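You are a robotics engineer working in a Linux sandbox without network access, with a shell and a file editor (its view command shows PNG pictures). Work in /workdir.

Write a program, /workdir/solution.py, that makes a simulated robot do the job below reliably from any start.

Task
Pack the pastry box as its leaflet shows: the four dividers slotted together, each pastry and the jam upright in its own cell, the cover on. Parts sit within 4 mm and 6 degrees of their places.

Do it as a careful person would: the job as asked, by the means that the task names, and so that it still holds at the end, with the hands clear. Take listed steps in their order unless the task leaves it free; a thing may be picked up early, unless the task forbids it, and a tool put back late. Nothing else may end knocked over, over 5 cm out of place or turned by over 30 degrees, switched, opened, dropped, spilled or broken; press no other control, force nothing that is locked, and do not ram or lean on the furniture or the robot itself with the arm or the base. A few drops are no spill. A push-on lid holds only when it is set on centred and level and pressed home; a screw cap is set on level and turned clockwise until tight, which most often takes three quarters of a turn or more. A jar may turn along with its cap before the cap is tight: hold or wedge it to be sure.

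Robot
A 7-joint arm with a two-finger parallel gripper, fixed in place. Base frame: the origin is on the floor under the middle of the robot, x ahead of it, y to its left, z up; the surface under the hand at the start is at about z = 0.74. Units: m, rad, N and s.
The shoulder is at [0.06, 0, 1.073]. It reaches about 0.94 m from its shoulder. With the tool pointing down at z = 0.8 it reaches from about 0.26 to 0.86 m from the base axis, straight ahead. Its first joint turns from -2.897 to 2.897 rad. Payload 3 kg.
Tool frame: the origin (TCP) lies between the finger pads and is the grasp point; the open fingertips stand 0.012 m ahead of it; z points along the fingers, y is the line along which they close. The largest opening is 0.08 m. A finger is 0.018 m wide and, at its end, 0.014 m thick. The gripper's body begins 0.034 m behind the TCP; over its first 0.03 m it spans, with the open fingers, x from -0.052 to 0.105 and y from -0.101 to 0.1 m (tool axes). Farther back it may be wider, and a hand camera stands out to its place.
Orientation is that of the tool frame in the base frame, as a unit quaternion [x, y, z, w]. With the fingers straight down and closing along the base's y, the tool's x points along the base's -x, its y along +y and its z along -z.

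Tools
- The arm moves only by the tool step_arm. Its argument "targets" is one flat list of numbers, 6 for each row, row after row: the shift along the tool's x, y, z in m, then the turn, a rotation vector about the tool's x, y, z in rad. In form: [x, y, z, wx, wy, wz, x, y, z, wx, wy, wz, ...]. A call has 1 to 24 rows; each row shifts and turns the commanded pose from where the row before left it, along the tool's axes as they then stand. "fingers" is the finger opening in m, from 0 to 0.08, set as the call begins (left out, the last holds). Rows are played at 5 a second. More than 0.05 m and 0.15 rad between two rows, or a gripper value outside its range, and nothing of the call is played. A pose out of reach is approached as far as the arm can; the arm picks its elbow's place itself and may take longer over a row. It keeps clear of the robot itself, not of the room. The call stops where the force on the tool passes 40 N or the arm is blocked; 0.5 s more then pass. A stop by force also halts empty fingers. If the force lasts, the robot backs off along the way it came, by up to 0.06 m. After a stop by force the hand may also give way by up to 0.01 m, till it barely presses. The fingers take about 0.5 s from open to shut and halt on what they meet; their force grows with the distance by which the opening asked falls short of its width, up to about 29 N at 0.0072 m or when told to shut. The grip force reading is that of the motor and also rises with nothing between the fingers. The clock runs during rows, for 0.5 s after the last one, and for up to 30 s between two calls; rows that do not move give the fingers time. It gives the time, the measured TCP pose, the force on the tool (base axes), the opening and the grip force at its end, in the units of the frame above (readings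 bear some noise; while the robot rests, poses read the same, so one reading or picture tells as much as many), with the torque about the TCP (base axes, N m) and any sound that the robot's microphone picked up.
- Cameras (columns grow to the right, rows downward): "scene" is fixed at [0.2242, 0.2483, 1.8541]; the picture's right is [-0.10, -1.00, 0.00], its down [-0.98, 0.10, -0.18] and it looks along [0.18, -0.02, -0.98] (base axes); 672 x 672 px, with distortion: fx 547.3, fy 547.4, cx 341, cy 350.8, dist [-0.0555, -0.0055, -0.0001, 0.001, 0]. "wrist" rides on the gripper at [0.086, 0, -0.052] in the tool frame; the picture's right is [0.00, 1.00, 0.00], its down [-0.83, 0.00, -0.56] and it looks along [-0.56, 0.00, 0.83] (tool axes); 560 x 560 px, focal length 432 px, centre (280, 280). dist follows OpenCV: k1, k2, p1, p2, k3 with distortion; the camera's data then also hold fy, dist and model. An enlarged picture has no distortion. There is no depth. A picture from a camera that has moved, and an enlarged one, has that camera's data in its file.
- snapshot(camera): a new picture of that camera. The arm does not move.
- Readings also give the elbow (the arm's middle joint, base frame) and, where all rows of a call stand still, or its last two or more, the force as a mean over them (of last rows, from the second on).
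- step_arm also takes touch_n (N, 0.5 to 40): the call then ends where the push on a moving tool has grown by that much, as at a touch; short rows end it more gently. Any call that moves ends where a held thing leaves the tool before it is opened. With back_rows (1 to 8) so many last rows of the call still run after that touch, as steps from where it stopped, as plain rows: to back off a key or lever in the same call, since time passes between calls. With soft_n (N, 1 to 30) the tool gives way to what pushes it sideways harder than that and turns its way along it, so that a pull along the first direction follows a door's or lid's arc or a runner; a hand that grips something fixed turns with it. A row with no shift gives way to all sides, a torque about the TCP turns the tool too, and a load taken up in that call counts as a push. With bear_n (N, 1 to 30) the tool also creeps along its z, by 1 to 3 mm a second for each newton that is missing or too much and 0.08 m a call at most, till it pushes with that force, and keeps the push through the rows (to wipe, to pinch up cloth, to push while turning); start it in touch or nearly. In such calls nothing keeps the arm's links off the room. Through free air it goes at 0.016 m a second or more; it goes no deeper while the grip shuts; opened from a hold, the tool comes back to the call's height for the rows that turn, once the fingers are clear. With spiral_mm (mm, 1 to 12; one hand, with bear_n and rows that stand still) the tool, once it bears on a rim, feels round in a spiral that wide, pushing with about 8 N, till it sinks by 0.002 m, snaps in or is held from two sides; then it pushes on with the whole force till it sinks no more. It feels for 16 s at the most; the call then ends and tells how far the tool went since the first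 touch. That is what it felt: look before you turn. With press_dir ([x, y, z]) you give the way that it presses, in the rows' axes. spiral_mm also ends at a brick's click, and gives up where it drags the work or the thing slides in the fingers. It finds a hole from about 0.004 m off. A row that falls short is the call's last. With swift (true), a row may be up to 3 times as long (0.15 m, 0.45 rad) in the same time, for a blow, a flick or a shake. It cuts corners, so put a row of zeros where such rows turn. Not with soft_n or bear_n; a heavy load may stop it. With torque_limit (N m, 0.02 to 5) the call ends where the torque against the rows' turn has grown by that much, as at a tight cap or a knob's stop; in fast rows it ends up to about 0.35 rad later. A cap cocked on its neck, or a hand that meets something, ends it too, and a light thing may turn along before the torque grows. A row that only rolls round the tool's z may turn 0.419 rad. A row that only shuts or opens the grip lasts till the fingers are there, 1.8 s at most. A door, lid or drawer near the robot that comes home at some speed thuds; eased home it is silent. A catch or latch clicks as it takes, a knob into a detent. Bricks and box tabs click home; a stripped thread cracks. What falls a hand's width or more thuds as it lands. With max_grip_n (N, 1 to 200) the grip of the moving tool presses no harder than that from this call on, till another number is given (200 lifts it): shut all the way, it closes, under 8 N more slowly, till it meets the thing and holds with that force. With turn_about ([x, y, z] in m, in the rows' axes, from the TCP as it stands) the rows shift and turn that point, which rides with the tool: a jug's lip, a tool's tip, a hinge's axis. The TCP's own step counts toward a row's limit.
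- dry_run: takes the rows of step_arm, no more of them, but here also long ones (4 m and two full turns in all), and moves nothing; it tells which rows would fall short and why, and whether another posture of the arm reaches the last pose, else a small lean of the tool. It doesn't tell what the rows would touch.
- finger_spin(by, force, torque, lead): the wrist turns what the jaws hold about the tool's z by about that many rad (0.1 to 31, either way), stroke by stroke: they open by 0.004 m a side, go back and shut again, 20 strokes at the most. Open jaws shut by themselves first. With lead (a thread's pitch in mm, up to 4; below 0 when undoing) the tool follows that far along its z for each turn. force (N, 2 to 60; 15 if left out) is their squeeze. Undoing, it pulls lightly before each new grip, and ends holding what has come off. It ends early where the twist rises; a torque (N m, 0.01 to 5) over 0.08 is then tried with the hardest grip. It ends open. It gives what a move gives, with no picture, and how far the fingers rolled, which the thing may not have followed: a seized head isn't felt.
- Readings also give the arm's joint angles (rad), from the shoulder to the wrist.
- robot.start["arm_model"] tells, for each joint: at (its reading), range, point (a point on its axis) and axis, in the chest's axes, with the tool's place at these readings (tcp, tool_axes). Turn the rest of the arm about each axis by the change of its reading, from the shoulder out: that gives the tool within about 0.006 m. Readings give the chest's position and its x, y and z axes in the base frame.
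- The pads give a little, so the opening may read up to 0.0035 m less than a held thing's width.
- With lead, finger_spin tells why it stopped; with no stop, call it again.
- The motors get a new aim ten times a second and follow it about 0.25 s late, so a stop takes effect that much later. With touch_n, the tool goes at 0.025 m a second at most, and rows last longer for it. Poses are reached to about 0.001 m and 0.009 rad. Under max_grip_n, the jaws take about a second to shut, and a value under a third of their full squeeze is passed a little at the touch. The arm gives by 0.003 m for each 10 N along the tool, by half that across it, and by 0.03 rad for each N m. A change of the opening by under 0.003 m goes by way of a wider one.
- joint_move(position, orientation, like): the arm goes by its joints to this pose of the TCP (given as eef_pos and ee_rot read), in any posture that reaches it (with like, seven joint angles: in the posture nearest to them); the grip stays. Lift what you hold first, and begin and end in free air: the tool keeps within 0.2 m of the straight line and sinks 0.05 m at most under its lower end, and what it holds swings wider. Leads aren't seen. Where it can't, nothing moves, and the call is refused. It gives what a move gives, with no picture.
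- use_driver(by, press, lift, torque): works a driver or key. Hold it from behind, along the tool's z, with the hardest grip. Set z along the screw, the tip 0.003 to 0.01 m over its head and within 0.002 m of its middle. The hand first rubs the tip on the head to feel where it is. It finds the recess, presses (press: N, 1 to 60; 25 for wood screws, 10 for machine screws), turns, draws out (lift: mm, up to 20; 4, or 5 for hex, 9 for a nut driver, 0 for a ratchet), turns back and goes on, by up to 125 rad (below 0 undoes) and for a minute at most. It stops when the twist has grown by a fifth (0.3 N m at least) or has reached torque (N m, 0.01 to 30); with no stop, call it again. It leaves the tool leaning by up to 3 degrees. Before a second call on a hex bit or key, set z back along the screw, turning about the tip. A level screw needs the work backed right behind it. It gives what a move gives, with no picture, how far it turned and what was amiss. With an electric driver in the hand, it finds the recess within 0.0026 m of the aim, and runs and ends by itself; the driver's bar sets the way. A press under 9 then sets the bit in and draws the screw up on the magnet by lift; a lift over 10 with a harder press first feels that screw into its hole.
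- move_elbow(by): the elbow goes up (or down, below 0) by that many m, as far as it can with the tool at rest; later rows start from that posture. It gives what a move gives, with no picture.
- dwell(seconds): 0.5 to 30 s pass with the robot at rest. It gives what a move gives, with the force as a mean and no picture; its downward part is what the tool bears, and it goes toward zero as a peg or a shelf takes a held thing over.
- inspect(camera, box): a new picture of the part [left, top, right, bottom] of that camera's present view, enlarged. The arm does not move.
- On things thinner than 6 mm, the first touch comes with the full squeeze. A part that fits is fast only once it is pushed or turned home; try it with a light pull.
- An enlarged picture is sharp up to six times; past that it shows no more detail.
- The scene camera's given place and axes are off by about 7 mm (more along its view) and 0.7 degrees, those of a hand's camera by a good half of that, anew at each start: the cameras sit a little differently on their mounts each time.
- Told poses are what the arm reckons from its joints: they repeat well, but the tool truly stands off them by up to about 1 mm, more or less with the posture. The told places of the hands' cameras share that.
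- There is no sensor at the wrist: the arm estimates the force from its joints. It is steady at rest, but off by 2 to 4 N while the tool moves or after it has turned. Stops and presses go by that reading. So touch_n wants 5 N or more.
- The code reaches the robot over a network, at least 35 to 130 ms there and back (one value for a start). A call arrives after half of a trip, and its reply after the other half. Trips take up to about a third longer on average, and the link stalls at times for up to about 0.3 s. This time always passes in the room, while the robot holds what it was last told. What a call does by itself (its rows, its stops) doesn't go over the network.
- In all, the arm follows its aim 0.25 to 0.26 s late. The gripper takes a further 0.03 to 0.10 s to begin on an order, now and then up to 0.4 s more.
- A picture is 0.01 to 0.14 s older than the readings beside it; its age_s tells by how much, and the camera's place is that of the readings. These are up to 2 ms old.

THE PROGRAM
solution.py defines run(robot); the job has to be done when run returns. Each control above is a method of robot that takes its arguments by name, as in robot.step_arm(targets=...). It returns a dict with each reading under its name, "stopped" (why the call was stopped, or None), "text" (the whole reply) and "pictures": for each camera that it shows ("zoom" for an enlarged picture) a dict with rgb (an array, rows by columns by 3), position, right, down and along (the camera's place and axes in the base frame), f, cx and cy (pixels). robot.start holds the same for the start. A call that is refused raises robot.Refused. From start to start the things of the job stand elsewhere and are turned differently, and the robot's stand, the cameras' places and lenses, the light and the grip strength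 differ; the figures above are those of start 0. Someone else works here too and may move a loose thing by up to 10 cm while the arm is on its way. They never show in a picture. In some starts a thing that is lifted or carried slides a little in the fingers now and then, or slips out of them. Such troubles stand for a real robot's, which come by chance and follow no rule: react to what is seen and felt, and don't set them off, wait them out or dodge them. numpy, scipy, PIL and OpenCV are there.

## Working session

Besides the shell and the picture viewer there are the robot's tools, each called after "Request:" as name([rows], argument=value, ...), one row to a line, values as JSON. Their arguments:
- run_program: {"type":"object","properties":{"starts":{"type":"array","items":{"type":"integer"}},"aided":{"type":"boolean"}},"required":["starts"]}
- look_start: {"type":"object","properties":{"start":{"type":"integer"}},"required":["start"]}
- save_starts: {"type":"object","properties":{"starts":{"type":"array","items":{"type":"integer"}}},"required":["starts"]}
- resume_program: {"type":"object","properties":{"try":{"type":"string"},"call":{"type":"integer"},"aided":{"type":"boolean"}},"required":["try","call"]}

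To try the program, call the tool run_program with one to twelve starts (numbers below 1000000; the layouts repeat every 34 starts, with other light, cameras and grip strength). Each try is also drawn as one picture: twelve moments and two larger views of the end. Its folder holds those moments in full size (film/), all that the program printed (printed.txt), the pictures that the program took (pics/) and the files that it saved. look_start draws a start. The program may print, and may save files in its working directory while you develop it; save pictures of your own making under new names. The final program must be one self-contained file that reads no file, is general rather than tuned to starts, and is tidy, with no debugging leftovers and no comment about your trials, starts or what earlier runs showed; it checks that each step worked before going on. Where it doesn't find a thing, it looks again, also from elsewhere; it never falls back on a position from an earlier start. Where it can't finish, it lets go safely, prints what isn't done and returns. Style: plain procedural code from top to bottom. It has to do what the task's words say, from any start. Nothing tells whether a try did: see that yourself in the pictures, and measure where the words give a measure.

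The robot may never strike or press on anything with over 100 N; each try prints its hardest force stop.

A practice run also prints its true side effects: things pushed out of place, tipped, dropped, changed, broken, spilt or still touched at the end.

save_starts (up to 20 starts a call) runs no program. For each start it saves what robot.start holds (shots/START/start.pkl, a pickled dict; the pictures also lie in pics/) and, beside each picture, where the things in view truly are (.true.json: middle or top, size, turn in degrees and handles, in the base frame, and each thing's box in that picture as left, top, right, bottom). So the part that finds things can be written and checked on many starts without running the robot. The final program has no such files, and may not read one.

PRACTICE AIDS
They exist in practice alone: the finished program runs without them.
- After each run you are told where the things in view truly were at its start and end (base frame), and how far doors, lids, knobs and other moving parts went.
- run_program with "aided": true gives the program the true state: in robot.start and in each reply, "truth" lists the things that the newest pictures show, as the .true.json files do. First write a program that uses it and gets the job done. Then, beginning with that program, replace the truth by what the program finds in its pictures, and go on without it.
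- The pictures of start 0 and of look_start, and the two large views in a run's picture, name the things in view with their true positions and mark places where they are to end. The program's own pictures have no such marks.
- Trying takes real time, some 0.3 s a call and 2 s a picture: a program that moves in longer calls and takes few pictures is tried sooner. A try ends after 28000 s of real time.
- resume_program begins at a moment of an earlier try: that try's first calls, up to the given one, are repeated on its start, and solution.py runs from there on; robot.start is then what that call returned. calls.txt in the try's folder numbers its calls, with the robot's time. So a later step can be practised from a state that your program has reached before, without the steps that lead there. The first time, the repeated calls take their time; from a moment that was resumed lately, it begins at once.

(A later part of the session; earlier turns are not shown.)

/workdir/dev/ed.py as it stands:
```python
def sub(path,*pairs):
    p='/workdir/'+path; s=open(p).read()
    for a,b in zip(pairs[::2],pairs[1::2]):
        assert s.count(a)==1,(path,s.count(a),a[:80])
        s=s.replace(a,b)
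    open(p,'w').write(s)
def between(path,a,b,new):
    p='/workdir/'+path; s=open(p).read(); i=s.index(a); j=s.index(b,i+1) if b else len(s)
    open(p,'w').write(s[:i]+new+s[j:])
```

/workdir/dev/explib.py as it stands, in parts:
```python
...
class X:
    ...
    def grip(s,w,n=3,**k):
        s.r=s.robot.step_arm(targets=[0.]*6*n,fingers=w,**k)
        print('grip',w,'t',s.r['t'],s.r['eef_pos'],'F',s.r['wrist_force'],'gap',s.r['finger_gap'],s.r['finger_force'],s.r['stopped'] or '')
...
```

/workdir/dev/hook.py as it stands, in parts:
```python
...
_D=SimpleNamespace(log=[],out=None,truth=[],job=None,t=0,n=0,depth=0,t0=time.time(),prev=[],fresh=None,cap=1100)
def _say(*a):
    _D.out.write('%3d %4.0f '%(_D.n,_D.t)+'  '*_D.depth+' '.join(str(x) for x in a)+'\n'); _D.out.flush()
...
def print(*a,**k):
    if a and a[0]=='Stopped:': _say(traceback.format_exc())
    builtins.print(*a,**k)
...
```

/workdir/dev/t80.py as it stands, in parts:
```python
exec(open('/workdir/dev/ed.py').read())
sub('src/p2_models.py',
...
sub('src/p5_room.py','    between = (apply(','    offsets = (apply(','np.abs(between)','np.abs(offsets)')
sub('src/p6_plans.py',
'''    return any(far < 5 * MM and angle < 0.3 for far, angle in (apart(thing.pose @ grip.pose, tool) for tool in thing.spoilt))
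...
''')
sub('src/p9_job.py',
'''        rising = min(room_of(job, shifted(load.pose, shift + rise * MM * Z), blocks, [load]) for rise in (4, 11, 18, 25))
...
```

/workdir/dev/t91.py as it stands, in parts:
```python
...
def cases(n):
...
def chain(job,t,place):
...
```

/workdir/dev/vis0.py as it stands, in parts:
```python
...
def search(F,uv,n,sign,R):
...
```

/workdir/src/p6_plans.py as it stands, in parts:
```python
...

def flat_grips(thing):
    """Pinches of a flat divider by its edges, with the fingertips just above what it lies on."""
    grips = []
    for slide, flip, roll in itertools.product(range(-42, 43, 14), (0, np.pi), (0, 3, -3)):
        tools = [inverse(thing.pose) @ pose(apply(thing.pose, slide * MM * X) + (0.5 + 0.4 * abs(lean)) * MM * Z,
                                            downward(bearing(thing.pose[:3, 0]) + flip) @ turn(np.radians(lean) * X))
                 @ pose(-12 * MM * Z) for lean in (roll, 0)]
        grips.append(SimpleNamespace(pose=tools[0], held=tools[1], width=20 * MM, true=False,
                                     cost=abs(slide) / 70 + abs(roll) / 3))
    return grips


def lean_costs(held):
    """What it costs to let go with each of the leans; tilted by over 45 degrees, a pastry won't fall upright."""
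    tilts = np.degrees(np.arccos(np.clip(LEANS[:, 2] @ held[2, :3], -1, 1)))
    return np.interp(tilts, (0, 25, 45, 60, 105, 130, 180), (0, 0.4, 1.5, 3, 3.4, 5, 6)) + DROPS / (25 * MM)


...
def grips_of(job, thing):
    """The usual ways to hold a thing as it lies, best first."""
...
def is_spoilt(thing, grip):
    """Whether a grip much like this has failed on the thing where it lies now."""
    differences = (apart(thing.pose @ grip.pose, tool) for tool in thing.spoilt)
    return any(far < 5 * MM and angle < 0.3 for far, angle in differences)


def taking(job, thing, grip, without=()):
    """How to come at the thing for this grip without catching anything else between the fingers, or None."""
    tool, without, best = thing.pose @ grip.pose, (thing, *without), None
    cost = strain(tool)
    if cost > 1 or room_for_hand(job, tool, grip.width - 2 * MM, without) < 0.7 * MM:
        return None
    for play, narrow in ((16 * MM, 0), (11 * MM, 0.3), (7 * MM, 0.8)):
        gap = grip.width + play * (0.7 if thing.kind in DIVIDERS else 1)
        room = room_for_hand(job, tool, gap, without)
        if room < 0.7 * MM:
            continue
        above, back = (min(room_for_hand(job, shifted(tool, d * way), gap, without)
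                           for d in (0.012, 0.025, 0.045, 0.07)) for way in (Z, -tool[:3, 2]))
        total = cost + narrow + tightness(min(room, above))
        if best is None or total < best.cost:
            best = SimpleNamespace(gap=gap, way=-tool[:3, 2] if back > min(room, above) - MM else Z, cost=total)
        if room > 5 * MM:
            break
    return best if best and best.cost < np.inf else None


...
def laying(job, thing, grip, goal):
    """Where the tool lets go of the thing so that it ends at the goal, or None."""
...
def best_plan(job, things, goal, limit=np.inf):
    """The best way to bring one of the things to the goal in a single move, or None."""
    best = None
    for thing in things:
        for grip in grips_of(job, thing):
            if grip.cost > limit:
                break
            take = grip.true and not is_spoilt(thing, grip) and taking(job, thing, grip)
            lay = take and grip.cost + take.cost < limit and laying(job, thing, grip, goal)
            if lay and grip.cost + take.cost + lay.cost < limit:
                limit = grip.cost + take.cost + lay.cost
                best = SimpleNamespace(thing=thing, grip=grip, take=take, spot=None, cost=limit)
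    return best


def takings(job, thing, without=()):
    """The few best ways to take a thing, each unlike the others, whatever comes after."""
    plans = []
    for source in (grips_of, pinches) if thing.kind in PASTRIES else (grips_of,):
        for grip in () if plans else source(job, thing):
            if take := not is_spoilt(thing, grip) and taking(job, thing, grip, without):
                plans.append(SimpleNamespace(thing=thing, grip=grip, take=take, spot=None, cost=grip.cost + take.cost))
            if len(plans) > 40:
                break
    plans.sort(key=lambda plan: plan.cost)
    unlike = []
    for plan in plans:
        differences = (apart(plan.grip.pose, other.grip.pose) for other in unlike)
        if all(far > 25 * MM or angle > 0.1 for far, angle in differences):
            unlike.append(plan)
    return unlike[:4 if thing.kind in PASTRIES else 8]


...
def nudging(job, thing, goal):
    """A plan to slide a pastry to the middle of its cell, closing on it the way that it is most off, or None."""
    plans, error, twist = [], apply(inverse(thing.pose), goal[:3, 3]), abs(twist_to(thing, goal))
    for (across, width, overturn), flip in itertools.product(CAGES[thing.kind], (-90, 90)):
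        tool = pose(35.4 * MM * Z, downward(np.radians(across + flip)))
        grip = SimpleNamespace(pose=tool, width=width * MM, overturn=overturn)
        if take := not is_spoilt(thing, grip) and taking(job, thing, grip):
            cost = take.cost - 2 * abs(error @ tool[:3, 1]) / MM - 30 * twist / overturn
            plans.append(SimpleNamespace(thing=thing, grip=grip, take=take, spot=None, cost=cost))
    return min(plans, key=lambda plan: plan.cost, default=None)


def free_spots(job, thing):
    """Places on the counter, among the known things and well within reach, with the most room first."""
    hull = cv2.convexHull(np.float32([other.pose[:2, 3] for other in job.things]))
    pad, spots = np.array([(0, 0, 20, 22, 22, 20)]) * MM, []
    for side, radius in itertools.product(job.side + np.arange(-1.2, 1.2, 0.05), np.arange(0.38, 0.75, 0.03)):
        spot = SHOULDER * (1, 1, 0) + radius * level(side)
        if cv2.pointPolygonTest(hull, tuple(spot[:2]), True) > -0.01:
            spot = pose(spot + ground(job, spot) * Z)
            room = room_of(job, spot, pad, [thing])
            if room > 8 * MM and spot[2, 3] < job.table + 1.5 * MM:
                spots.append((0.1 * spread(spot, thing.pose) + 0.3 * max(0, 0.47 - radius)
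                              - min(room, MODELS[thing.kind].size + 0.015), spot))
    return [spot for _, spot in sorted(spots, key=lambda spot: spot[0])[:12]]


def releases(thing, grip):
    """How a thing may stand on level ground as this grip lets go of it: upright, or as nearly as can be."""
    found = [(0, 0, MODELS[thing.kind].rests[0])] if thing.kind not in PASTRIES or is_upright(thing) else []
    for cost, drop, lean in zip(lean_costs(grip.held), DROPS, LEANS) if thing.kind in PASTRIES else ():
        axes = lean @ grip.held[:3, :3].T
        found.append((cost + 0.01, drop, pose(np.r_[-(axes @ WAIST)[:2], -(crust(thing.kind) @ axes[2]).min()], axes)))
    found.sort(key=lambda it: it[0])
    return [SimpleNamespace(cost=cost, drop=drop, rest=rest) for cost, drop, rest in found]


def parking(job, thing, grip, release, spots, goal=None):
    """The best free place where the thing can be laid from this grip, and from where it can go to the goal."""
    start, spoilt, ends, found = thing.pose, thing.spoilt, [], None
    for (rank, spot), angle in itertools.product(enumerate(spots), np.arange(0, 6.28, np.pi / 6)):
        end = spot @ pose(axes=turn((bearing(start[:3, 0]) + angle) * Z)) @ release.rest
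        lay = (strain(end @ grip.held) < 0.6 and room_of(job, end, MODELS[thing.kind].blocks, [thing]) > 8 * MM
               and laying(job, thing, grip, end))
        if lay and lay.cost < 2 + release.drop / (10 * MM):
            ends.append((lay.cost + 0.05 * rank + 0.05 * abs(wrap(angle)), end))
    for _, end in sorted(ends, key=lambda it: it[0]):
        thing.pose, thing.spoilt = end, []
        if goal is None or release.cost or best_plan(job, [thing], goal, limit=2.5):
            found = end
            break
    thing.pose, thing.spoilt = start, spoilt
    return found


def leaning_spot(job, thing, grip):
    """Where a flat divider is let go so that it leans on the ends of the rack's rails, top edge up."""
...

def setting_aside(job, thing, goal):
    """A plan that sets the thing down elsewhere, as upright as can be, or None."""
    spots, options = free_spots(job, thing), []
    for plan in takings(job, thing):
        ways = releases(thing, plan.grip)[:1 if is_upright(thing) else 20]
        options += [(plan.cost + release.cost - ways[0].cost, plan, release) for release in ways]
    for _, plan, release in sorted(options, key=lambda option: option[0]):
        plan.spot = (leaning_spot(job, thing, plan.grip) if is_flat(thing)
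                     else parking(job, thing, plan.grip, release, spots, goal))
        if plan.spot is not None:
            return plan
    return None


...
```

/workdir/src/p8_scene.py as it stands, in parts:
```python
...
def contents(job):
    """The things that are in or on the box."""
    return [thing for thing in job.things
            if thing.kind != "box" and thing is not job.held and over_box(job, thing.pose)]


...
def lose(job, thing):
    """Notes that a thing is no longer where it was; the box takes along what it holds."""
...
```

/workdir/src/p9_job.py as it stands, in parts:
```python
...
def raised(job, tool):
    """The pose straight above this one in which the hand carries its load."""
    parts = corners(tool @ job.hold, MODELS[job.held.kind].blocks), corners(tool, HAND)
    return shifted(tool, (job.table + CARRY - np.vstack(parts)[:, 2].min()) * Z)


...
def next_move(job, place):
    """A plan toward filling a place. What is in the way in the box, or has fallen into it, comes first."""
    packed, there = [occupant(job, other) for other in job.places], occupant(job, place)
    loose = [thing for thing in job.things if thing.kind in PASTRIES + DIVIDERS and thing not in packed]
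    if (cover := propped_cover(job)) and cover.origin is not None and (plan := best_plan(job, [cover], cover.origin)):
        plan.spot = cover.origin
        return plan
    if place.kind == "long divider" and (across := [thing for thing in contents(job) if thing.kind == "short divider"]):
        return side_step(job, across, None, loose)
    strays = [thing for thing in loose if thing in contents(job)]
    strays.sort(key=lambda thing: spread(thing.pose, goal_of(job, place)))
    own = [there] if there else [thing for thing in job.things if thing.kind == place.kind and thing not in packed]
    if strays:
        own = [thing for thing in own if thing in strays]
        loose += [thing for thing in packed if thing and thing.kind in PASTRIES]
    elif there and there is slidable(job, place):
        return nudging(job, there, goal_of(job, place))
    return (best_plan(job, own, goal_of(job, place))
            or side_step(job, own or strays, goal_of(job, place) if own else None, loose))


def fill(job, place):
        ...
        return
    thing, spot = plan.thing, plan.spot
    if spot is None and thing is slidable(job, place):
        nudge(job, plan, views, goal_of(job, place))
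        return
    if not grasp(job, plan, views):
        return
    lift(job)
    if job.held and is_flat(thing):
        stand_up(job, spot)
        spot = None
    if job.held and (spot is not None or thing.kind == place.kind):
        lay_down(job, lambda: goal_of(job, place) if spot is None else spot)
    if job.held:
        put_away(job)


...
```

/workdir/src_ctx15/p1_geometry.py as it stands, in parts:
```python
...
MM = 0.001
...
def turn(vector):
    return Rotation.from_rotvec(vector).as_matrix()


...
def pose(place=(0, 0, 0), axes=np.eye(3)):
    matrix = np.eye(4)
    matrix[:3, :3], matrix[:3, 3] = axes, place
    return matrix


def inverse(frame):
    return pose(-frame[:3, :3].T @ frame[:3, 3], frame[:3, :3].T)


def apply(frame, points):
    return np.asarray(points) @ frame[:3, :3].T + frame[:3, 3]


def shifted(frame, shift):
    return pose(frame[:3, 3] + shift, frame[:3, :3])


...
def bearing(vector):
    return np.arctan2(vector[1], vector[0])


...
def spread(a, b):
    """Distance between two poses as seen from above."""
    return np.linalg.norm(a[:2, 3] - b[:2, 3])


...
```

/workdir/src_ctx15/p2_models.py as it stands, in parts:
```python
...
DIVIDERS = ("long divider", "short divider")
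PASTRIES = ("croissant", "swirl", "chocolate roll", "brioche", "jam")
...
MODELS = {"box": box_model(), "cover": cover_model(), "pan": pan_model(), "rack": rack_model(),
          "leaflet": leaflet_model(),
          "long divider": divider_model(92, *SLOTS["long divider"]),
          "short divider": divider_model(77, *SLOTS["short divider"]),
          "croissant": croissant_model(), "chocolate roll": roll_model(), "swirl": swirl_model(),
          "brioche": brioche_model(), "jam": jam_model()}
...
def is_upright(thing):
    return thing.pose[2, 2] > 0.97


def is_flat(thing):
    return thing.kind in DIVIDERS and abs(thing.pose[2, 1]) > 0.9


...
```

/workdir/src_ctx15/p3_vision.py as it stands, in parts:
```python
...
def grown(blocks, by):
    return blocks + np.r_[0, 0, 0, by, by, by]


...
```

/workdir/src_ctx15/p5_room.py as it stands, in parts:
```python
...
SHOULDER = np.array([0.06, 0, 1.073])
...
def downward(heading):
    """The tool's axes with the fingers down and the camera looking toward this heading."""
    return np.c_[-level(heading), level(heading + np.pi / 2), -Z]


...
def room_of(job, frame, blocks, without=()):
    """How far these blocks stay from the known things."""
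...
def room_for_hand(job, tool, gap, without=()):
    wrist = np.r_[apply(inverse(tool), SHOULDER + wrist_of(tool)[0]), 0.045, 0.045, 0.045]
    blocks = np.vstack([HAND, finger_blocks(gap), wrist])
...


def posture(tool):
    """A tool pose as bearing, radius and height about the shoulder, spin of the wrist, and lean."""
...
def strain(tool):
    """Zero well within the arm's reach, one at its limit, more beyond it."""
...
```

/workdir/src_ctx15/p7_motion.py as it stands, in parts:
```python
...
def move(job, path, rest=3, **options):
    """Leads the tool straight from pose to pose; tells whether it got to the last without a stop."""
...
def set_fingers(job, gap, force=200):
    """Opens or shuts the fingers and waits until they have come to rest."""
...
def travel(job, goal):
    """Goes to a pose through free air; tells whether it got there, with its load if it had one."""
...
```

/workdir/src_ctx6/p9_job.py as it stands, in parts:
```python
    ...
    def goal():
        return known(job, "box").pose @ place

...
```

```bash
cd /workdir && cat > /tmp/e.py <<'EOF'
exec(open('/workdir/dev/ed.py').read())
between('src/p6_plans.py','def flat_grips(thing):','def lean_costs','''def flat_grips(thing):
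    """Pinches of a flat divider by its edges, with the fingertips just above what it lies on."""
    grips, most = [], int(MODELS[thing.kind].size / MM - 7) // 14 * 14
    for slide, flip, pitch, roll in itertools.product(range(-most, most + 1, 14), (0, np.pi), (0, 25, -25), (0, 3, -3)):
        tips = apply(thing.pose, slide * MM * X) + (0.5 + 0.15 * abs(pitch)) * MM * Z
        tools = [inverse(thing.pose) @ pose(tips + 0.4 * abs(lean) * MM * Z, downward(bearing(thing.pose[:3, 0]) + flip)
                                            @ turn(np.radians(lean) * X) @ turn(np.radians(pitch) * Y))
                 @ pose(-12 * MM * Z) for lean in (roll, 0)]
        grips.append(SimpleNamespace(pose=tools[0], held=tools[1], width=20 * MM, true=pitch == 0 and abs(slide) < 45,
                                     cost=abs(slide) / 70 + abs(roll) / 3 + abs(pitch) / 12))
    return grips


''')
sub('src/p6_plans.py',
'''            take = grip.true and not is_spoilt(thing, grip) and taking(job, thing, grip)
''','''            take = grip.true and not is_flat(thing) and not is_spoilt(thing, grip) and taking(job, thing, grip)
''',
'''    found = [(0, 0, MODELS[thing.kind].rests[0])] if thing.kind not in PASTRIES or is_upright(thing) else []
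''','''    found = [(0, 0, MODELS[thing.kind].rests[0])] if thing.kind not in PASTRIES or is_upright(thing) else []
    if is_flat(thing):
        found = [(0, 0, pose(5 * MM * Z, turn(np.sign(thing.pose[2, 1]) * np.pi / 2 * X)))]
''',
'''def parking(job, thing, grip, release, spots, goal=None):
    """The best free place where the thing can be laid from this grip, and from where it can go to the goal."""
''','''def parking(job, thing, grip, release, spots, helps=None):
    """The best free place where the thing can be laid from this grip, and where it helps the job on."""
''',
'''        thing.pose, thing.spoilt = end, []
        if goal is None or release.cost or best_plan(job, [thing], goal, limit=2.5):
''','''        thing.pose, thing.spoilt = shifted(end, -3.5 * MM * is_flat(thing) * Z), []
        if helps is None or release.cost or helps():
''')
between('src/p6_plans.py','def setting_aside',None,'''def standing_up(job, thing):
    """A plan that leans a flat divider against the rack, or None."""
    for plan in takings(job, thing) if is_flat(thing) else ():
        plan.spot = leaning_spot(job, thing, plan.grip) if plan.grip.true else None
        if plan.spot is not None:
            return plan
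    return None


def setting_aside(job, thing, helps=None):
    """A plan that sets the thing down elsewhere, as upright as can be, or None."""
    if plan := standing_up(job, thing):
        return plan
    spots, options = free_spots(job, thing), []
    for plan in takings(job, thing):
        ways = releases(thing, plan.grip)[:1 if is_upright(thing) else 20]
        options += [(plan.cost + release.cost - ways[0].cost, plan, release) for release in ways]
    for _, plan, release in sorted(options, key=lambda option: option[0]):
        plan.spot = parking(job, thing, plan.grip, release, spots, helps)
        if plan.spot is not None:
            return plan
    return None


def side_step(job, things, goal, movable):
    """A plan that sets one of the things down where it can be gripped better, or clears a neighbour away."""
    def is_ready(thing):
        return standing_up(job, thing) if is_flat(thing) else goal is None or best_plan(job, [thing], goal, limit=2.5)

    for thing in things:
        if plan := setting_aside(job, thing, functools.partial(is_ready, thing)):
            return plan
    for thing in things:
        for other in sorted(movable, key=lambda other: spread(other.pose, thing.pose)):
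            if other is not thing and spread(other.pose, thing.pose) < 0.12 and takings(job, thing, [other]):
                if plan := setting_aside(job, other):
                    return plan
    return None
''')
EOF
python /tmp/e.py; (timeout 560 python dev/t91.py 0 > /tmp/a0.txt 2>&1 &); timeout 560 python dev/t91.py 1 > /tmp/a1.txt 2>&1; sleep 5; cat /tmp/a0.txt /tmp/a1.txt | awk '{print substr($2,1,4), $6}' | sort | uniq -c; grep -hv " ok " /tmp/a0.txt /tmp/a1.txt | head -60
```

```text
      1 tip1 LOOP
      4 tip1 NOSPOT
      5 tip1 NOTAKE
     20 tip1 ok
      3 tip3 NOSPOT
      2 tip3 NOTAKE
     27 tip3 ok
      2 way1 NOSPOT
      3 way1 ok
      2 way3 ok
2 tip1-1 [79, 73, 1] NOTAKE [] r0.77 1s
2 tip1+1 [79, 77, 1] NOTAKE [] r0.77 1s
2 tip3+1 [0, 56, 9] NOTAKE [] r0.78 0s
4 tip1-1 [-28, -82, 1] NOTAKE [] r0.71 0s
4 tip1+1 [-28, -76, 1] NOTAKE [] r0.72 0s
8 tip1+1 [37, -73, 1] NOSPOT ['short'] r0.57 7s
8 way1+0 [87, -81, 2] NOSPOT [] r0.55 13s
1 way1+0 [95, -59, 2] NOSPOT [] r0.58 17s
3 tip1-1 [-23, -93, 1] NOTAKE [] r0.59 1s
5 tip1-1 [0, -55, 9] NOSPOT ['short', 'short'] r0.73 66s
5 tip1+1 [0, -33, 9] LOOP ['short', 'short', 'short', 'short', 'short'] r0.75 75s
5 tip1-1 [0, -26, 9] NOSPOT ['short', 'short'] r0.75 67s
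5 tip1+1 [0, -4, 9] NOSPOT ['short', 'short'] r0.77 42s
5 tip3-1 [0, 4, 9] NOSPOT [] r0.78 28s
5 tip3+1 [0, 26, 9] NOSPOT [] r0.80 18s
5 tip3-1 [0, 34, 9] NOSPOT [] r0.80 17s
5 tip3+1 [0, 56, 9] NOTAKE [] r0.82 0s
```

```bash
cd /workdir && cat > /tmp/e.py <<'EOF'
exec(open('/workdir/dev/ed.py').read())
sub('src/p6_plans.py',
'''def taking(job, thing, grip, without=()):
''','''def taking(job, thing, grip):
''',
'''    tool, without, best = thing.pose @ grip.pose, (thing, *without), None
''','''    tool, without, best = thing.pose @ grip.pose, [thing], None
''',
'''def takings(job, thing, without=()):
''','''def takings(job, thing):
''',
'''taking(job, thing, grip, without):
''','''taking(job, thing, grip):
''',
'''        if cv2.pointPolygonTest(hull, tuple(spot[:2]), True) > -0.01:
''','''        if cv2.pointPolygonTest(hull, tuple(spot[:2]), True) > (-0.045 if thing.kind == "cover" else -0.01):
''')
between('src/p6_plans.py','def standing_up',None,'''def leanings(job, thing):
    """The grips from which a flat divider can be leant against the rack, each with the place for it."""
    ways = ((grip, leaning_spot(job, thing, grip)) for grip in grips_of(job, thing) if grip.true)
    return (way for way in ways if way[1] is not None)


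def standing_up(job, thing):
    """A plan that leans a flat divider against the rack, or None."""
    for grip in grips_of(job, thing) if is_flat(thing) else ():
        take = grip.true and not is_spoilt(thing, grip) and taking(job, thing, grip)
        if take and (spot := leaning_spot(job, thing, grip)) is not None:
            return SimpleNamespace(thing=thing, grip=grip, take=take, spot=spot, cost=grip.cost + take.cost)
    return None


def can_stand(job, thing):
    """Whether a thing, if it is a flat divider, would find room at the rack to be stood up."""
    return not is_flat(thing) or any(grip.true and leaning_spot(job, thing, grip) is not None
                                     for grip in grips_of(job, thing))


def setting_aside(job, thing, helps):
    """A plan that sets the thing down elsewhere, as upright as can be, or None."""
    if plan := standing_up(job, thing):
        return plan
    spots, options = free_spots(job, thing), []
    for plan in takings(job, thing):
        ways = releases(thing, plan.grip)[:1 if is_upright(thing) else 20]
        options += [(plan.cost + release.cost - ways[0].cost, plan, release) for release in ways]
    for _, plan, release in sorted(options, key=lambda option: option[0]):
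        plan.spot = parking(job, thing, plan.grip, release, spots, helps)
        if plan.spot is not None:
            return plan
    return None


def side_step(job, things, goal, movable):
    """A plan that sets one of the things down where it can be gripped better, or clears a neighbour away."""
    def is_ready():
        return standing_up(job, thing) if is_flat(thing) else goal is None or best_plan(job, [thing], goal, limit=2.5)

    for thing in things:
        if can_stand(job, thing) and (plan := setting_aside(job, thing, is_ready)):
            return plan
    for thing in things:
        need, near = (takings, 0.08 + MODELS[thing.kind].size) if can_stand(job, thing) else (can_stand, np.inf)
        for other in sorted(movable, key=lambda other: spread(other.pose, thing.pose)):
            cleared = SimpleNamespace(**vars(job) | {"things": [it for it in job.things if it is not other]})
            if (other is not thing and spread(other.pose, thing.pose) < near + MODELS[other.kind].size
                    and need(cleared, thing) and (plan := setting_aside(job, other, lambda: need(job, thing)))):
                return plan
    return None
''')
between('src/p6_plans.py','def leanings','def standing_up','')
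sub('src/p9_job.py',
'''    if strays:
        own = [thing for thing in own if thing in strays]
''','''    loose += [thing for thing in job.things if thing.kind == "cover" and thing not in contents(job)]
    if strays:
        own = [thing for thing in own if thing in strays]
''')
EOF
python /tmp/e.py; python --version; (timeout 560 python dev/t91.py 0 > /tmp/a0.txt 2>&1 &); timeout 560 python dev/t91.py 1 > /tmp/a1.txt 2>&1; sleep 5; cat /tmp/a0.txt /tmp/a1.txt | awk '{print substr($2,1,4), $6}' | sort | uniq -c; grep -hv " ok " /tmp/a0.txt /tmp/a1.txt | head -60; grep -c cover /tmp/a?.txt
```

```text
Python 3.13.15
      4 tip1 NOTAKE
    110 tip1 ok
      1 tip3 LOOP
      1 tip3 NOSPOT
     12 tip3 NOTAKE
    106 tip3 ok
      1 way1 NOTAKE
     17 way1 ok
     18 way3 ok
2 tip1-1 [79, 73, 1] NOTAKE [] r0.77 1s
2 tip1+1 [79, 77, 1] NOTAKE [] r0.77 1s
2 tip3+1 [0, 56, 9] NOTAKE [] r0.78 1s
10 tip1-1 [112, 77, 1] NOTAKE ['cover'] r0.77 4s
10 tip1+1 [112, 89, 1] NOTAKE ['cover'] r0.78 4s
10 tip3+1 [0, 56, 9] NOTAKE ['cover'] r0.81 3s
10 way1+0 [151, 69, 2] NOTAKE ['cover'] r0.75 3s
20 tip3-1 [0, 34, 9] NOTAKE ['cover'] r0.79 2s
20 tip3+1 [0, 56, 9] NOTAKE ['cover'] r0.81 2s
22 tip3-1 [0, 34, 9] NOTAKE [] r0.83 0s
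22 tip3+1 [0, 56, 9] NOTAKE [] r0.85 0s
5 tip3+1 [0, 56, 9] NOTAKE ['cover'] r0.82 2s
9 tip3+1 [0, 26, 9] LOOP ['cover', 'cover', 'cover', 'cover', 'cover'] r0.69 10s
9 tip3+1 [0, 56, 9] NOSPOT ['cover'] r0.72 2s
11 tip3+1 [0, 56, 9] NOTAKE [] r0.88 0s
17 tip3-1 [0, 34, 9] NOTAKE [] r0.84 0s
17 tip3+1 [0, 56, 9] NOTAKE [] r0.86 0s
19 tip3-1 [0, 34, 9] NOTAKE [] r0.81 0s
19 tip3+1 [0, 56, 9] NOTAKE [] r0.84 0s
/tmp/a0.txt:44
/tmp/a1.txt:34
```

```bash
cd /workdir && cat > /tmp/e.py <<'EOF'
exec(open('/workdir/dev/ed.py').read())
sub('src/p6_plans.py',
'''        for other in sorted(movable, key=lambda other: spread(other.pose, thing.pose)):
''','''        for other in () if need(job, thing) else sorted(movable, key=lambda other: spread(other.pose, thing.pose)):
''')
EOF
python /tmp/e.py; cat > dev/t92.py <<'EOF'
__name__='x'
exec(open('/workdir/dev/t91.py').read()); exec('def who'+open('/workdir/dev/t86.py').read().split('def who')[1].split('if __name__')[0])
for job,t,place,name in cases(9):
    if 'tip3+1' not in name: continue
    print(name,chain(job,t,place),can_stand(job,t),[(round(p.grip.pose[0,3]*1000),p.grip.true,round(posture(t.pose@p.grip.pose)[3],1)) for p in takings(job,t)])
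    S=free_spots(job,t); print([np.round(s[:2,3],2).tolist() for s in S])
    p=takings(job,t)[0]; rel=releases(t,p.grip)[0]
    print('park any',parking(job,t,p.grip,rel,S) is not None)
    for spot in S[:2]:
      for a in np.arange(0,6.28,np.pi/3):
        end=spot@pose(axes=turn((bearing(t.pose[:3,0])+a)*Z))@rel.rest; lay=laying(job,t,p.grip,end)
        print('  ',round(strain(end@p.grip.held),1),round(room_of(job,end,MODELS[t.kind].blocks,[t])*1000),lay and round(lay.cost,1))
EOF
timeout 300 python dev/t92.py; grep -h cover /tmp/a?.txt | awk '{print $1}' | uniq -c | tr '\n' ' '; grep -h "flat" /tmp/a?.txt | wc -l;  awk '{print $NF}' /tmp/a?.txt | sort -n | tail -3
```

```text
9 tip3+1 [0, 26, 9] ('NOSPOT', ['cover']) True [(-56, False, np.float64(1.1)), (-33, False, np.float64(1.2)), (-75, False, np.float64(1.1))]
[[0.43, 0.54], [0.45, 0.52], [0.48, 0.5], [0.5, 0.48], [0.53, 0.45], [0.55, 0.43], [0.57, 0.4], [0.69, 0.32], [0.69, 0.14], [0.62, 0.07], [0.26, 0.36], [0.69, 0.17]]
park any True
   0 -5 None
   0 -6 None
   0.9 -7 None
   0 -5 None
   0 -6 None
   0 -7 None
   0 10 None
   0 -12 None
   1.1 -9 None
   0 10 None
   0 -12 None
   0 -9 None
9 tip3+1 [0, 56, 9] ('NOSPOT', ['cover']) True [(-56, False, np.float64(1.2)), (-33, False, np.float64(1.2)), (-75, False, np.float64(1.1))]
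[[0.43, 0.54], [0.45, 0.52], [0.48, 0.5], [0.5, 0.48], [0.53, 0.45], [0.55, 0.43], [0.57, 0.4], [0.69, 0.32], [0.69, 0.14], [0.62, 0.07], [0.69, 0.17], [0.56, 0.17]]
park any True
   0 -5 None
   0 -6 None
   0.9 -7 None
   0 -5 None
   0 -6 None
   0 -7 None
   0 10 None
   0 -12 None
   1.1 -9 None
   0 10 None
   0 -12 None
   0 -9 None
      2 4       1 8      10 10       1 12       3 14       9 16       8 18       9 20       1 22       1 24       9 28       1 30       1 3      10 5       7 9       1 13       2 19       2 25       9 27       2 29 78
5s
6s
10s
```

```bash
cd /workdir && cat > /tmp/e.py <<'EOF'
exec(open('/workdir/dev/ed.py').read())
sub('src/p6_plans.py',
'''grip.true and not is_flat(thing) and not is_spoilt''','''grip.true and not is_spoilt''',
'''key=lambda spot: spot[0])[:12]]''','''key=lambda spot: spot[0])[:12 if thing.kind in PASTRIES else 30]]''',
'''    """Pinches of a flat divider by its edges, with the fingertips just above what it lies on."""
''','''    """Pinches of a flat divider by its edges, with the fingertips just above what it lies on.
    Only from a plumb one near its middle can it be stood up."""
''',
'''    """How a thing may stand on level ground as this grip lets go of it: upright, or as nearly as can be."""
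''','''    """How a thing may stand on level ground as this grip lets go of it: upright, or as nearly as can be.
    A flat divider stays flat, and drops a little."""
''')
sub('src/p9_job.py',
'''    if job.held and is_flat(thing):
        stand_up''','''    if job.held and is_flat(thing) and spot[2, 3] > job.table + 8 * MM:
        stand_up''')
EOF
python /tmp/e.py; sed -n '/^def flat_grips/,/^def lean_costs/p;/^def releases/,$p' src/p6_plans.py; cat > dev/x15.py <<'EOF'
import re
_N=int(re.search(r'start(\d+)',os.getcwd()).group(1)); _S=SimpleNamespace(rng=np.random.default_rng(_N),n=0,done=False); _D.cap=520 if _N<10000 else 1000
_S.k=(_N//34)%4; _S.mode=(_N//34//4)%3
def places_in_box(f=places_in_box): return f()[:4] if _N<10000 else f()
def lift(job,f=lift):
    th=job.held; rng=_S.rng
    if _N>=10000 or th.kind not in DIVIDERS or _S.done or is_flat(th): return f(job)
    _S.n+=1
    if _S.n<=_S.k: return f(job)
    _S.done=True; y=th.pose[:3,1]*np.sign(th.pose[:3,1]@(th.pose[:3,3]-SHOULDER)); x=np.cross(y,Z); start=th.pose
    f(job)
    if not job.held: return
    if _S.mode==2:
        S=free_spots(job,th); end=None
        for s in S:
            for a in rng.uniform(-.6,.6,6):
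                e=pose(s[:3,3]+.02*Z,turn(a*Z)@start[:3,:3])
                if end is None and room_of(job,shifted(e,-.01*Z),grown(MODELS[th.kind].blocks,.012),[th])>0: end=e
        end=end if end is not None else shifted(start,.022*Z)
    else: end=shifted(start,.02*Z+(-.006 if _S.mode==0 else .004)*y)
    s=1 if _S.mode!=1 else -1
    for roll in (.38,.3,.22):
        tool=pose(end[:3,3],turn(s*roll*x)@end[:3,:3])@inverse(job.hold)
        if room_for_hand(job,tool,.02,[th])>0 and strain(tool)<1: break
    travel(job,raised(job,tool)); move(job,[tool],3)
    if job.held:
        job.held=None; set_fingers(job,.016); move(job,[shifted(job.tool,.06*Z)]); set_fingers(job,.08); lose(job,th)
        _say('SABOTAGE drop',th.kind,'mode',_S.mode,'roll',roll)
def find_missing(job,kind,f=find_missing):
    lost=[t.kind for t in job.lost]; f(job,kind)
    if lost: _say('SABOTAGE result',[(u['name'][:5],u['tilt']) for u in _D.truth if 'divider' in u['name'] and u['tilt']%180])
EOF
python - <<'EOF'
for lay,k,mode in ((4,1,0),(16,1,0),(20,3,0),(27,2,0),(5,3,0),(7,1,2),(9,3,1),(15,3,1),(28,0,0),(31,2,2)):
    m=next(m for m in range(160,290) if m%4==k and (m//4)%3==mode); print(m*34+lay,end=', ')
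EOF
python dev/build.py debug dev/x15.py
```

```text
def flat_grips(thing):
    """Pinches of a flat divider by its edges, with the fingertips just above what it lies on.
    Only from a plumb one near its middle can it be stood up."""
    grips, most = [], int(MODELS[thing.kind].size / MM - 7) // 14 * 14
    for slide, flip, pitch, roll in itertools.product(range(-most, most + 1, 14), (0, np.pi), (0, 25, -25), (0, 3, -3)):
        tips = apply(thing.pose, slide * MM * X) + (0.5 + 0.15 * abs(pitch)) * MM * Z
        tools = [inverse(thing.pose) @ pose(tips + 0.4 * abs(lean) * MM * Z, downward(bearing(thing.pose[:3, 0]) + flip)
                                            @ turn(np.radians(lean) * X) @ turn(np.radians(pitch) * Y))
                 @ pose(-12 * MM * Z) for lean in (roll, 0)]
        grips.append(SimpleNamespace(pose=tools[0], held=tools[1], width=20 * MM, true=pitch == 0 and abs(slide) < 45,
                                     cost=abs(slide) / 70 + abs(roll) / 3 + abs(pitch) / 12))
    return grips


def lean_costs(held):
def releases(thing, grip):
    """How a thing may stand on level ground as this grip lets go of it: upright, or as nearly as can be.
    A flat divider stays flat, and drops a little."""
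    found = [(0, 0, MODELS[thing.kind].rests[0])] if thing.kind not in PASTRIES or is_upright(thing) else []
    if is_flat(thing):
        found = [(0, 0, pose(5 * MM * Z, turn(np.sign(thing.pose[2, 1]) * np.pi / 2 * X)))]
    for cost, drop, lean in zip(lean_costs(grip.held), DROPS, LEANS) if thing.kind in PASTRIES else ():
        axes = lean @ grip.held[:3, :3].T
        found.append((cost + 0.01, drop, pose(np.r_[-(axes @ WAIST)[:2], -(crust(thing.kind) @ axes[2]).min()], axes)))
    found.sort(key=lambda it: it[0])
    return [SimpleNamespace(cost=cost, drop=drop, rest=rest) for cost, drop, rest in found]


def parking(job, thing, grip, release, spots, helps=None):
    """The best free place where the thing can be laid from this grip, and where it helps the job on."""
    start, spoilt, ends, found = thing.pose, thing.spoilt, [], None
    for (rank, spot), angle in itertools.product(enumerate(spots), np.arange(0, 6.28, np.pi / 6)):
        end = spot @ pose(axes=turn((bearing(start[:3, 0]) + angle) * Z)) @ release.rest
        lay = (strain(end @ grip.held) < 0.6 and room_of(job, end, MODELS[thing.kind].blocks, [thing]) > 8 * MM
               and laying(job, thing, grip, end))
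        if lay and lay.cost < 2 + release.drop / (10 * MM):
            ends.append((lay.cost + 0.05 * rank + 0.05 * abs(wrap(angle)), end))
    for _, end in sorted(ends, key=lambda it: it[0]):
        thing.pose, thing.spoilt = shifted(end, -3.5 * MM * is_flat(thing) * Z), []
        if helps is None or release.cost or helps():
            found = end
            break
    thing.pose, thing.spoilt = start, spoilt
    return found


def leaning_spot(job, thing, grip):
    """Where a flat divider is let go so that it leans on the ends of the rack's rails, top edge up."""
    rack, up = known(job, "rack"), np.sign(thing.pose[2, 1]) * Z
    for along, side in itertools.product((0, 12, -12), (-1, 1)) if rack else ():
        end = rack.pose @ pose(np.array([along, side * 64.3, 10.5]) * MM, np.c_[np.cross(up, -side * Y), up, -side * Y])
        tool = pose(apply(end, grip.held[0, 3] * X) + 8 * MM * Z, (end @ grip.held)[:3, :3])
        if (room_of(job, shifted(end, -9 * MM * Z), MODELS[thing.kind].blocks, [thing, rack]) > 4 * MM
                and room_for_hand(job, tool, 36 * MM, [thing]) > 0 and laying(job, thing, grip, end)):
            return end
    return None


def standing_up(job, thing):
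    """A plan that leans a flat divider against the rack, or None."""
    for grip in grips_of(job, thing) if is_flat(thing) else ():
        take = grip.true and not is_spoilt(thing, grip) and taking(job, thing, grip)
        if take and (spot := leaning_spot(job, thing, grip)) is not None:
            return SimpleNamespace(thing=thing, grip=grip, take=take, spot=spot, cost=grip.cost + take.cost)
    return None


def can_stand(job, thing):
    """Whether a thing, if it is a flat divider, would find room at the rack to be stood up."""
    return not is_flat(thing) or any(grip.true and leaning_spot(job, thing, grip) is not None
                                     for grip in grips_of(job, thing))


def setting_aside(job, thing, helps):
    """A plan that sets the thing down elsewhere, as upright as can be, or None."""
    if plan := standing_up(job, thing):
        return plan
    spots, options = free_spots(job, thing), []
    for plan in takings(job, thing):
        ways = releases(thing, plan.grip)[:1 if is_upright(thing) else 20]
        options += [(plan.cost + release.cost - ways[0].cost, plan, release) for release in ways]
    for _, plan, release in sorted(options, key=lambda option: option[0]):
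        plan.spot = parking(job, thing, plan.grip, release, spots, helps)
        if plan.spot is not None:
            return plan
    return None


def side_step(job, things, goal, movable):
    """A plan that sets one of the things down where it can be gripped better, or clears a neighbour away."""
    def is_ready():
        return standing_up(job, thing) if is_flat(thing) else goal is None or best_plan(job, [thing], goal, limit=2.5)

    for thing in things:
        if can_stand(job, thing) and (plan := setting_aside(job, thing, is_ready)):
            return plan
    for thing in things:
        need, near = (takings, 0.08 + MODELS[thing.kind].size) if can_stand(job, thing) else (can_stand, np.inf)
        for other in () if need(job, thing) else sorted(movable, key=lambda other: spread(other.pose, thing.pose)):
            cleared = SimpleNamespace(**vars(job) | {"things": [it for it in job.things if it is not other]})
            if (other is not thing and spread(other.pose, thing.pose) < near + MODELS[other.kind].size
                    and need(cleared, thing) and (plan := setting_aside(job, other, lambda: need(job, thing)))):
                return plan
    return None
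5750, 5762, 5834, 5807, 5819, 5617, 5551, 5557, 5740, 5675, 2445 lines
```

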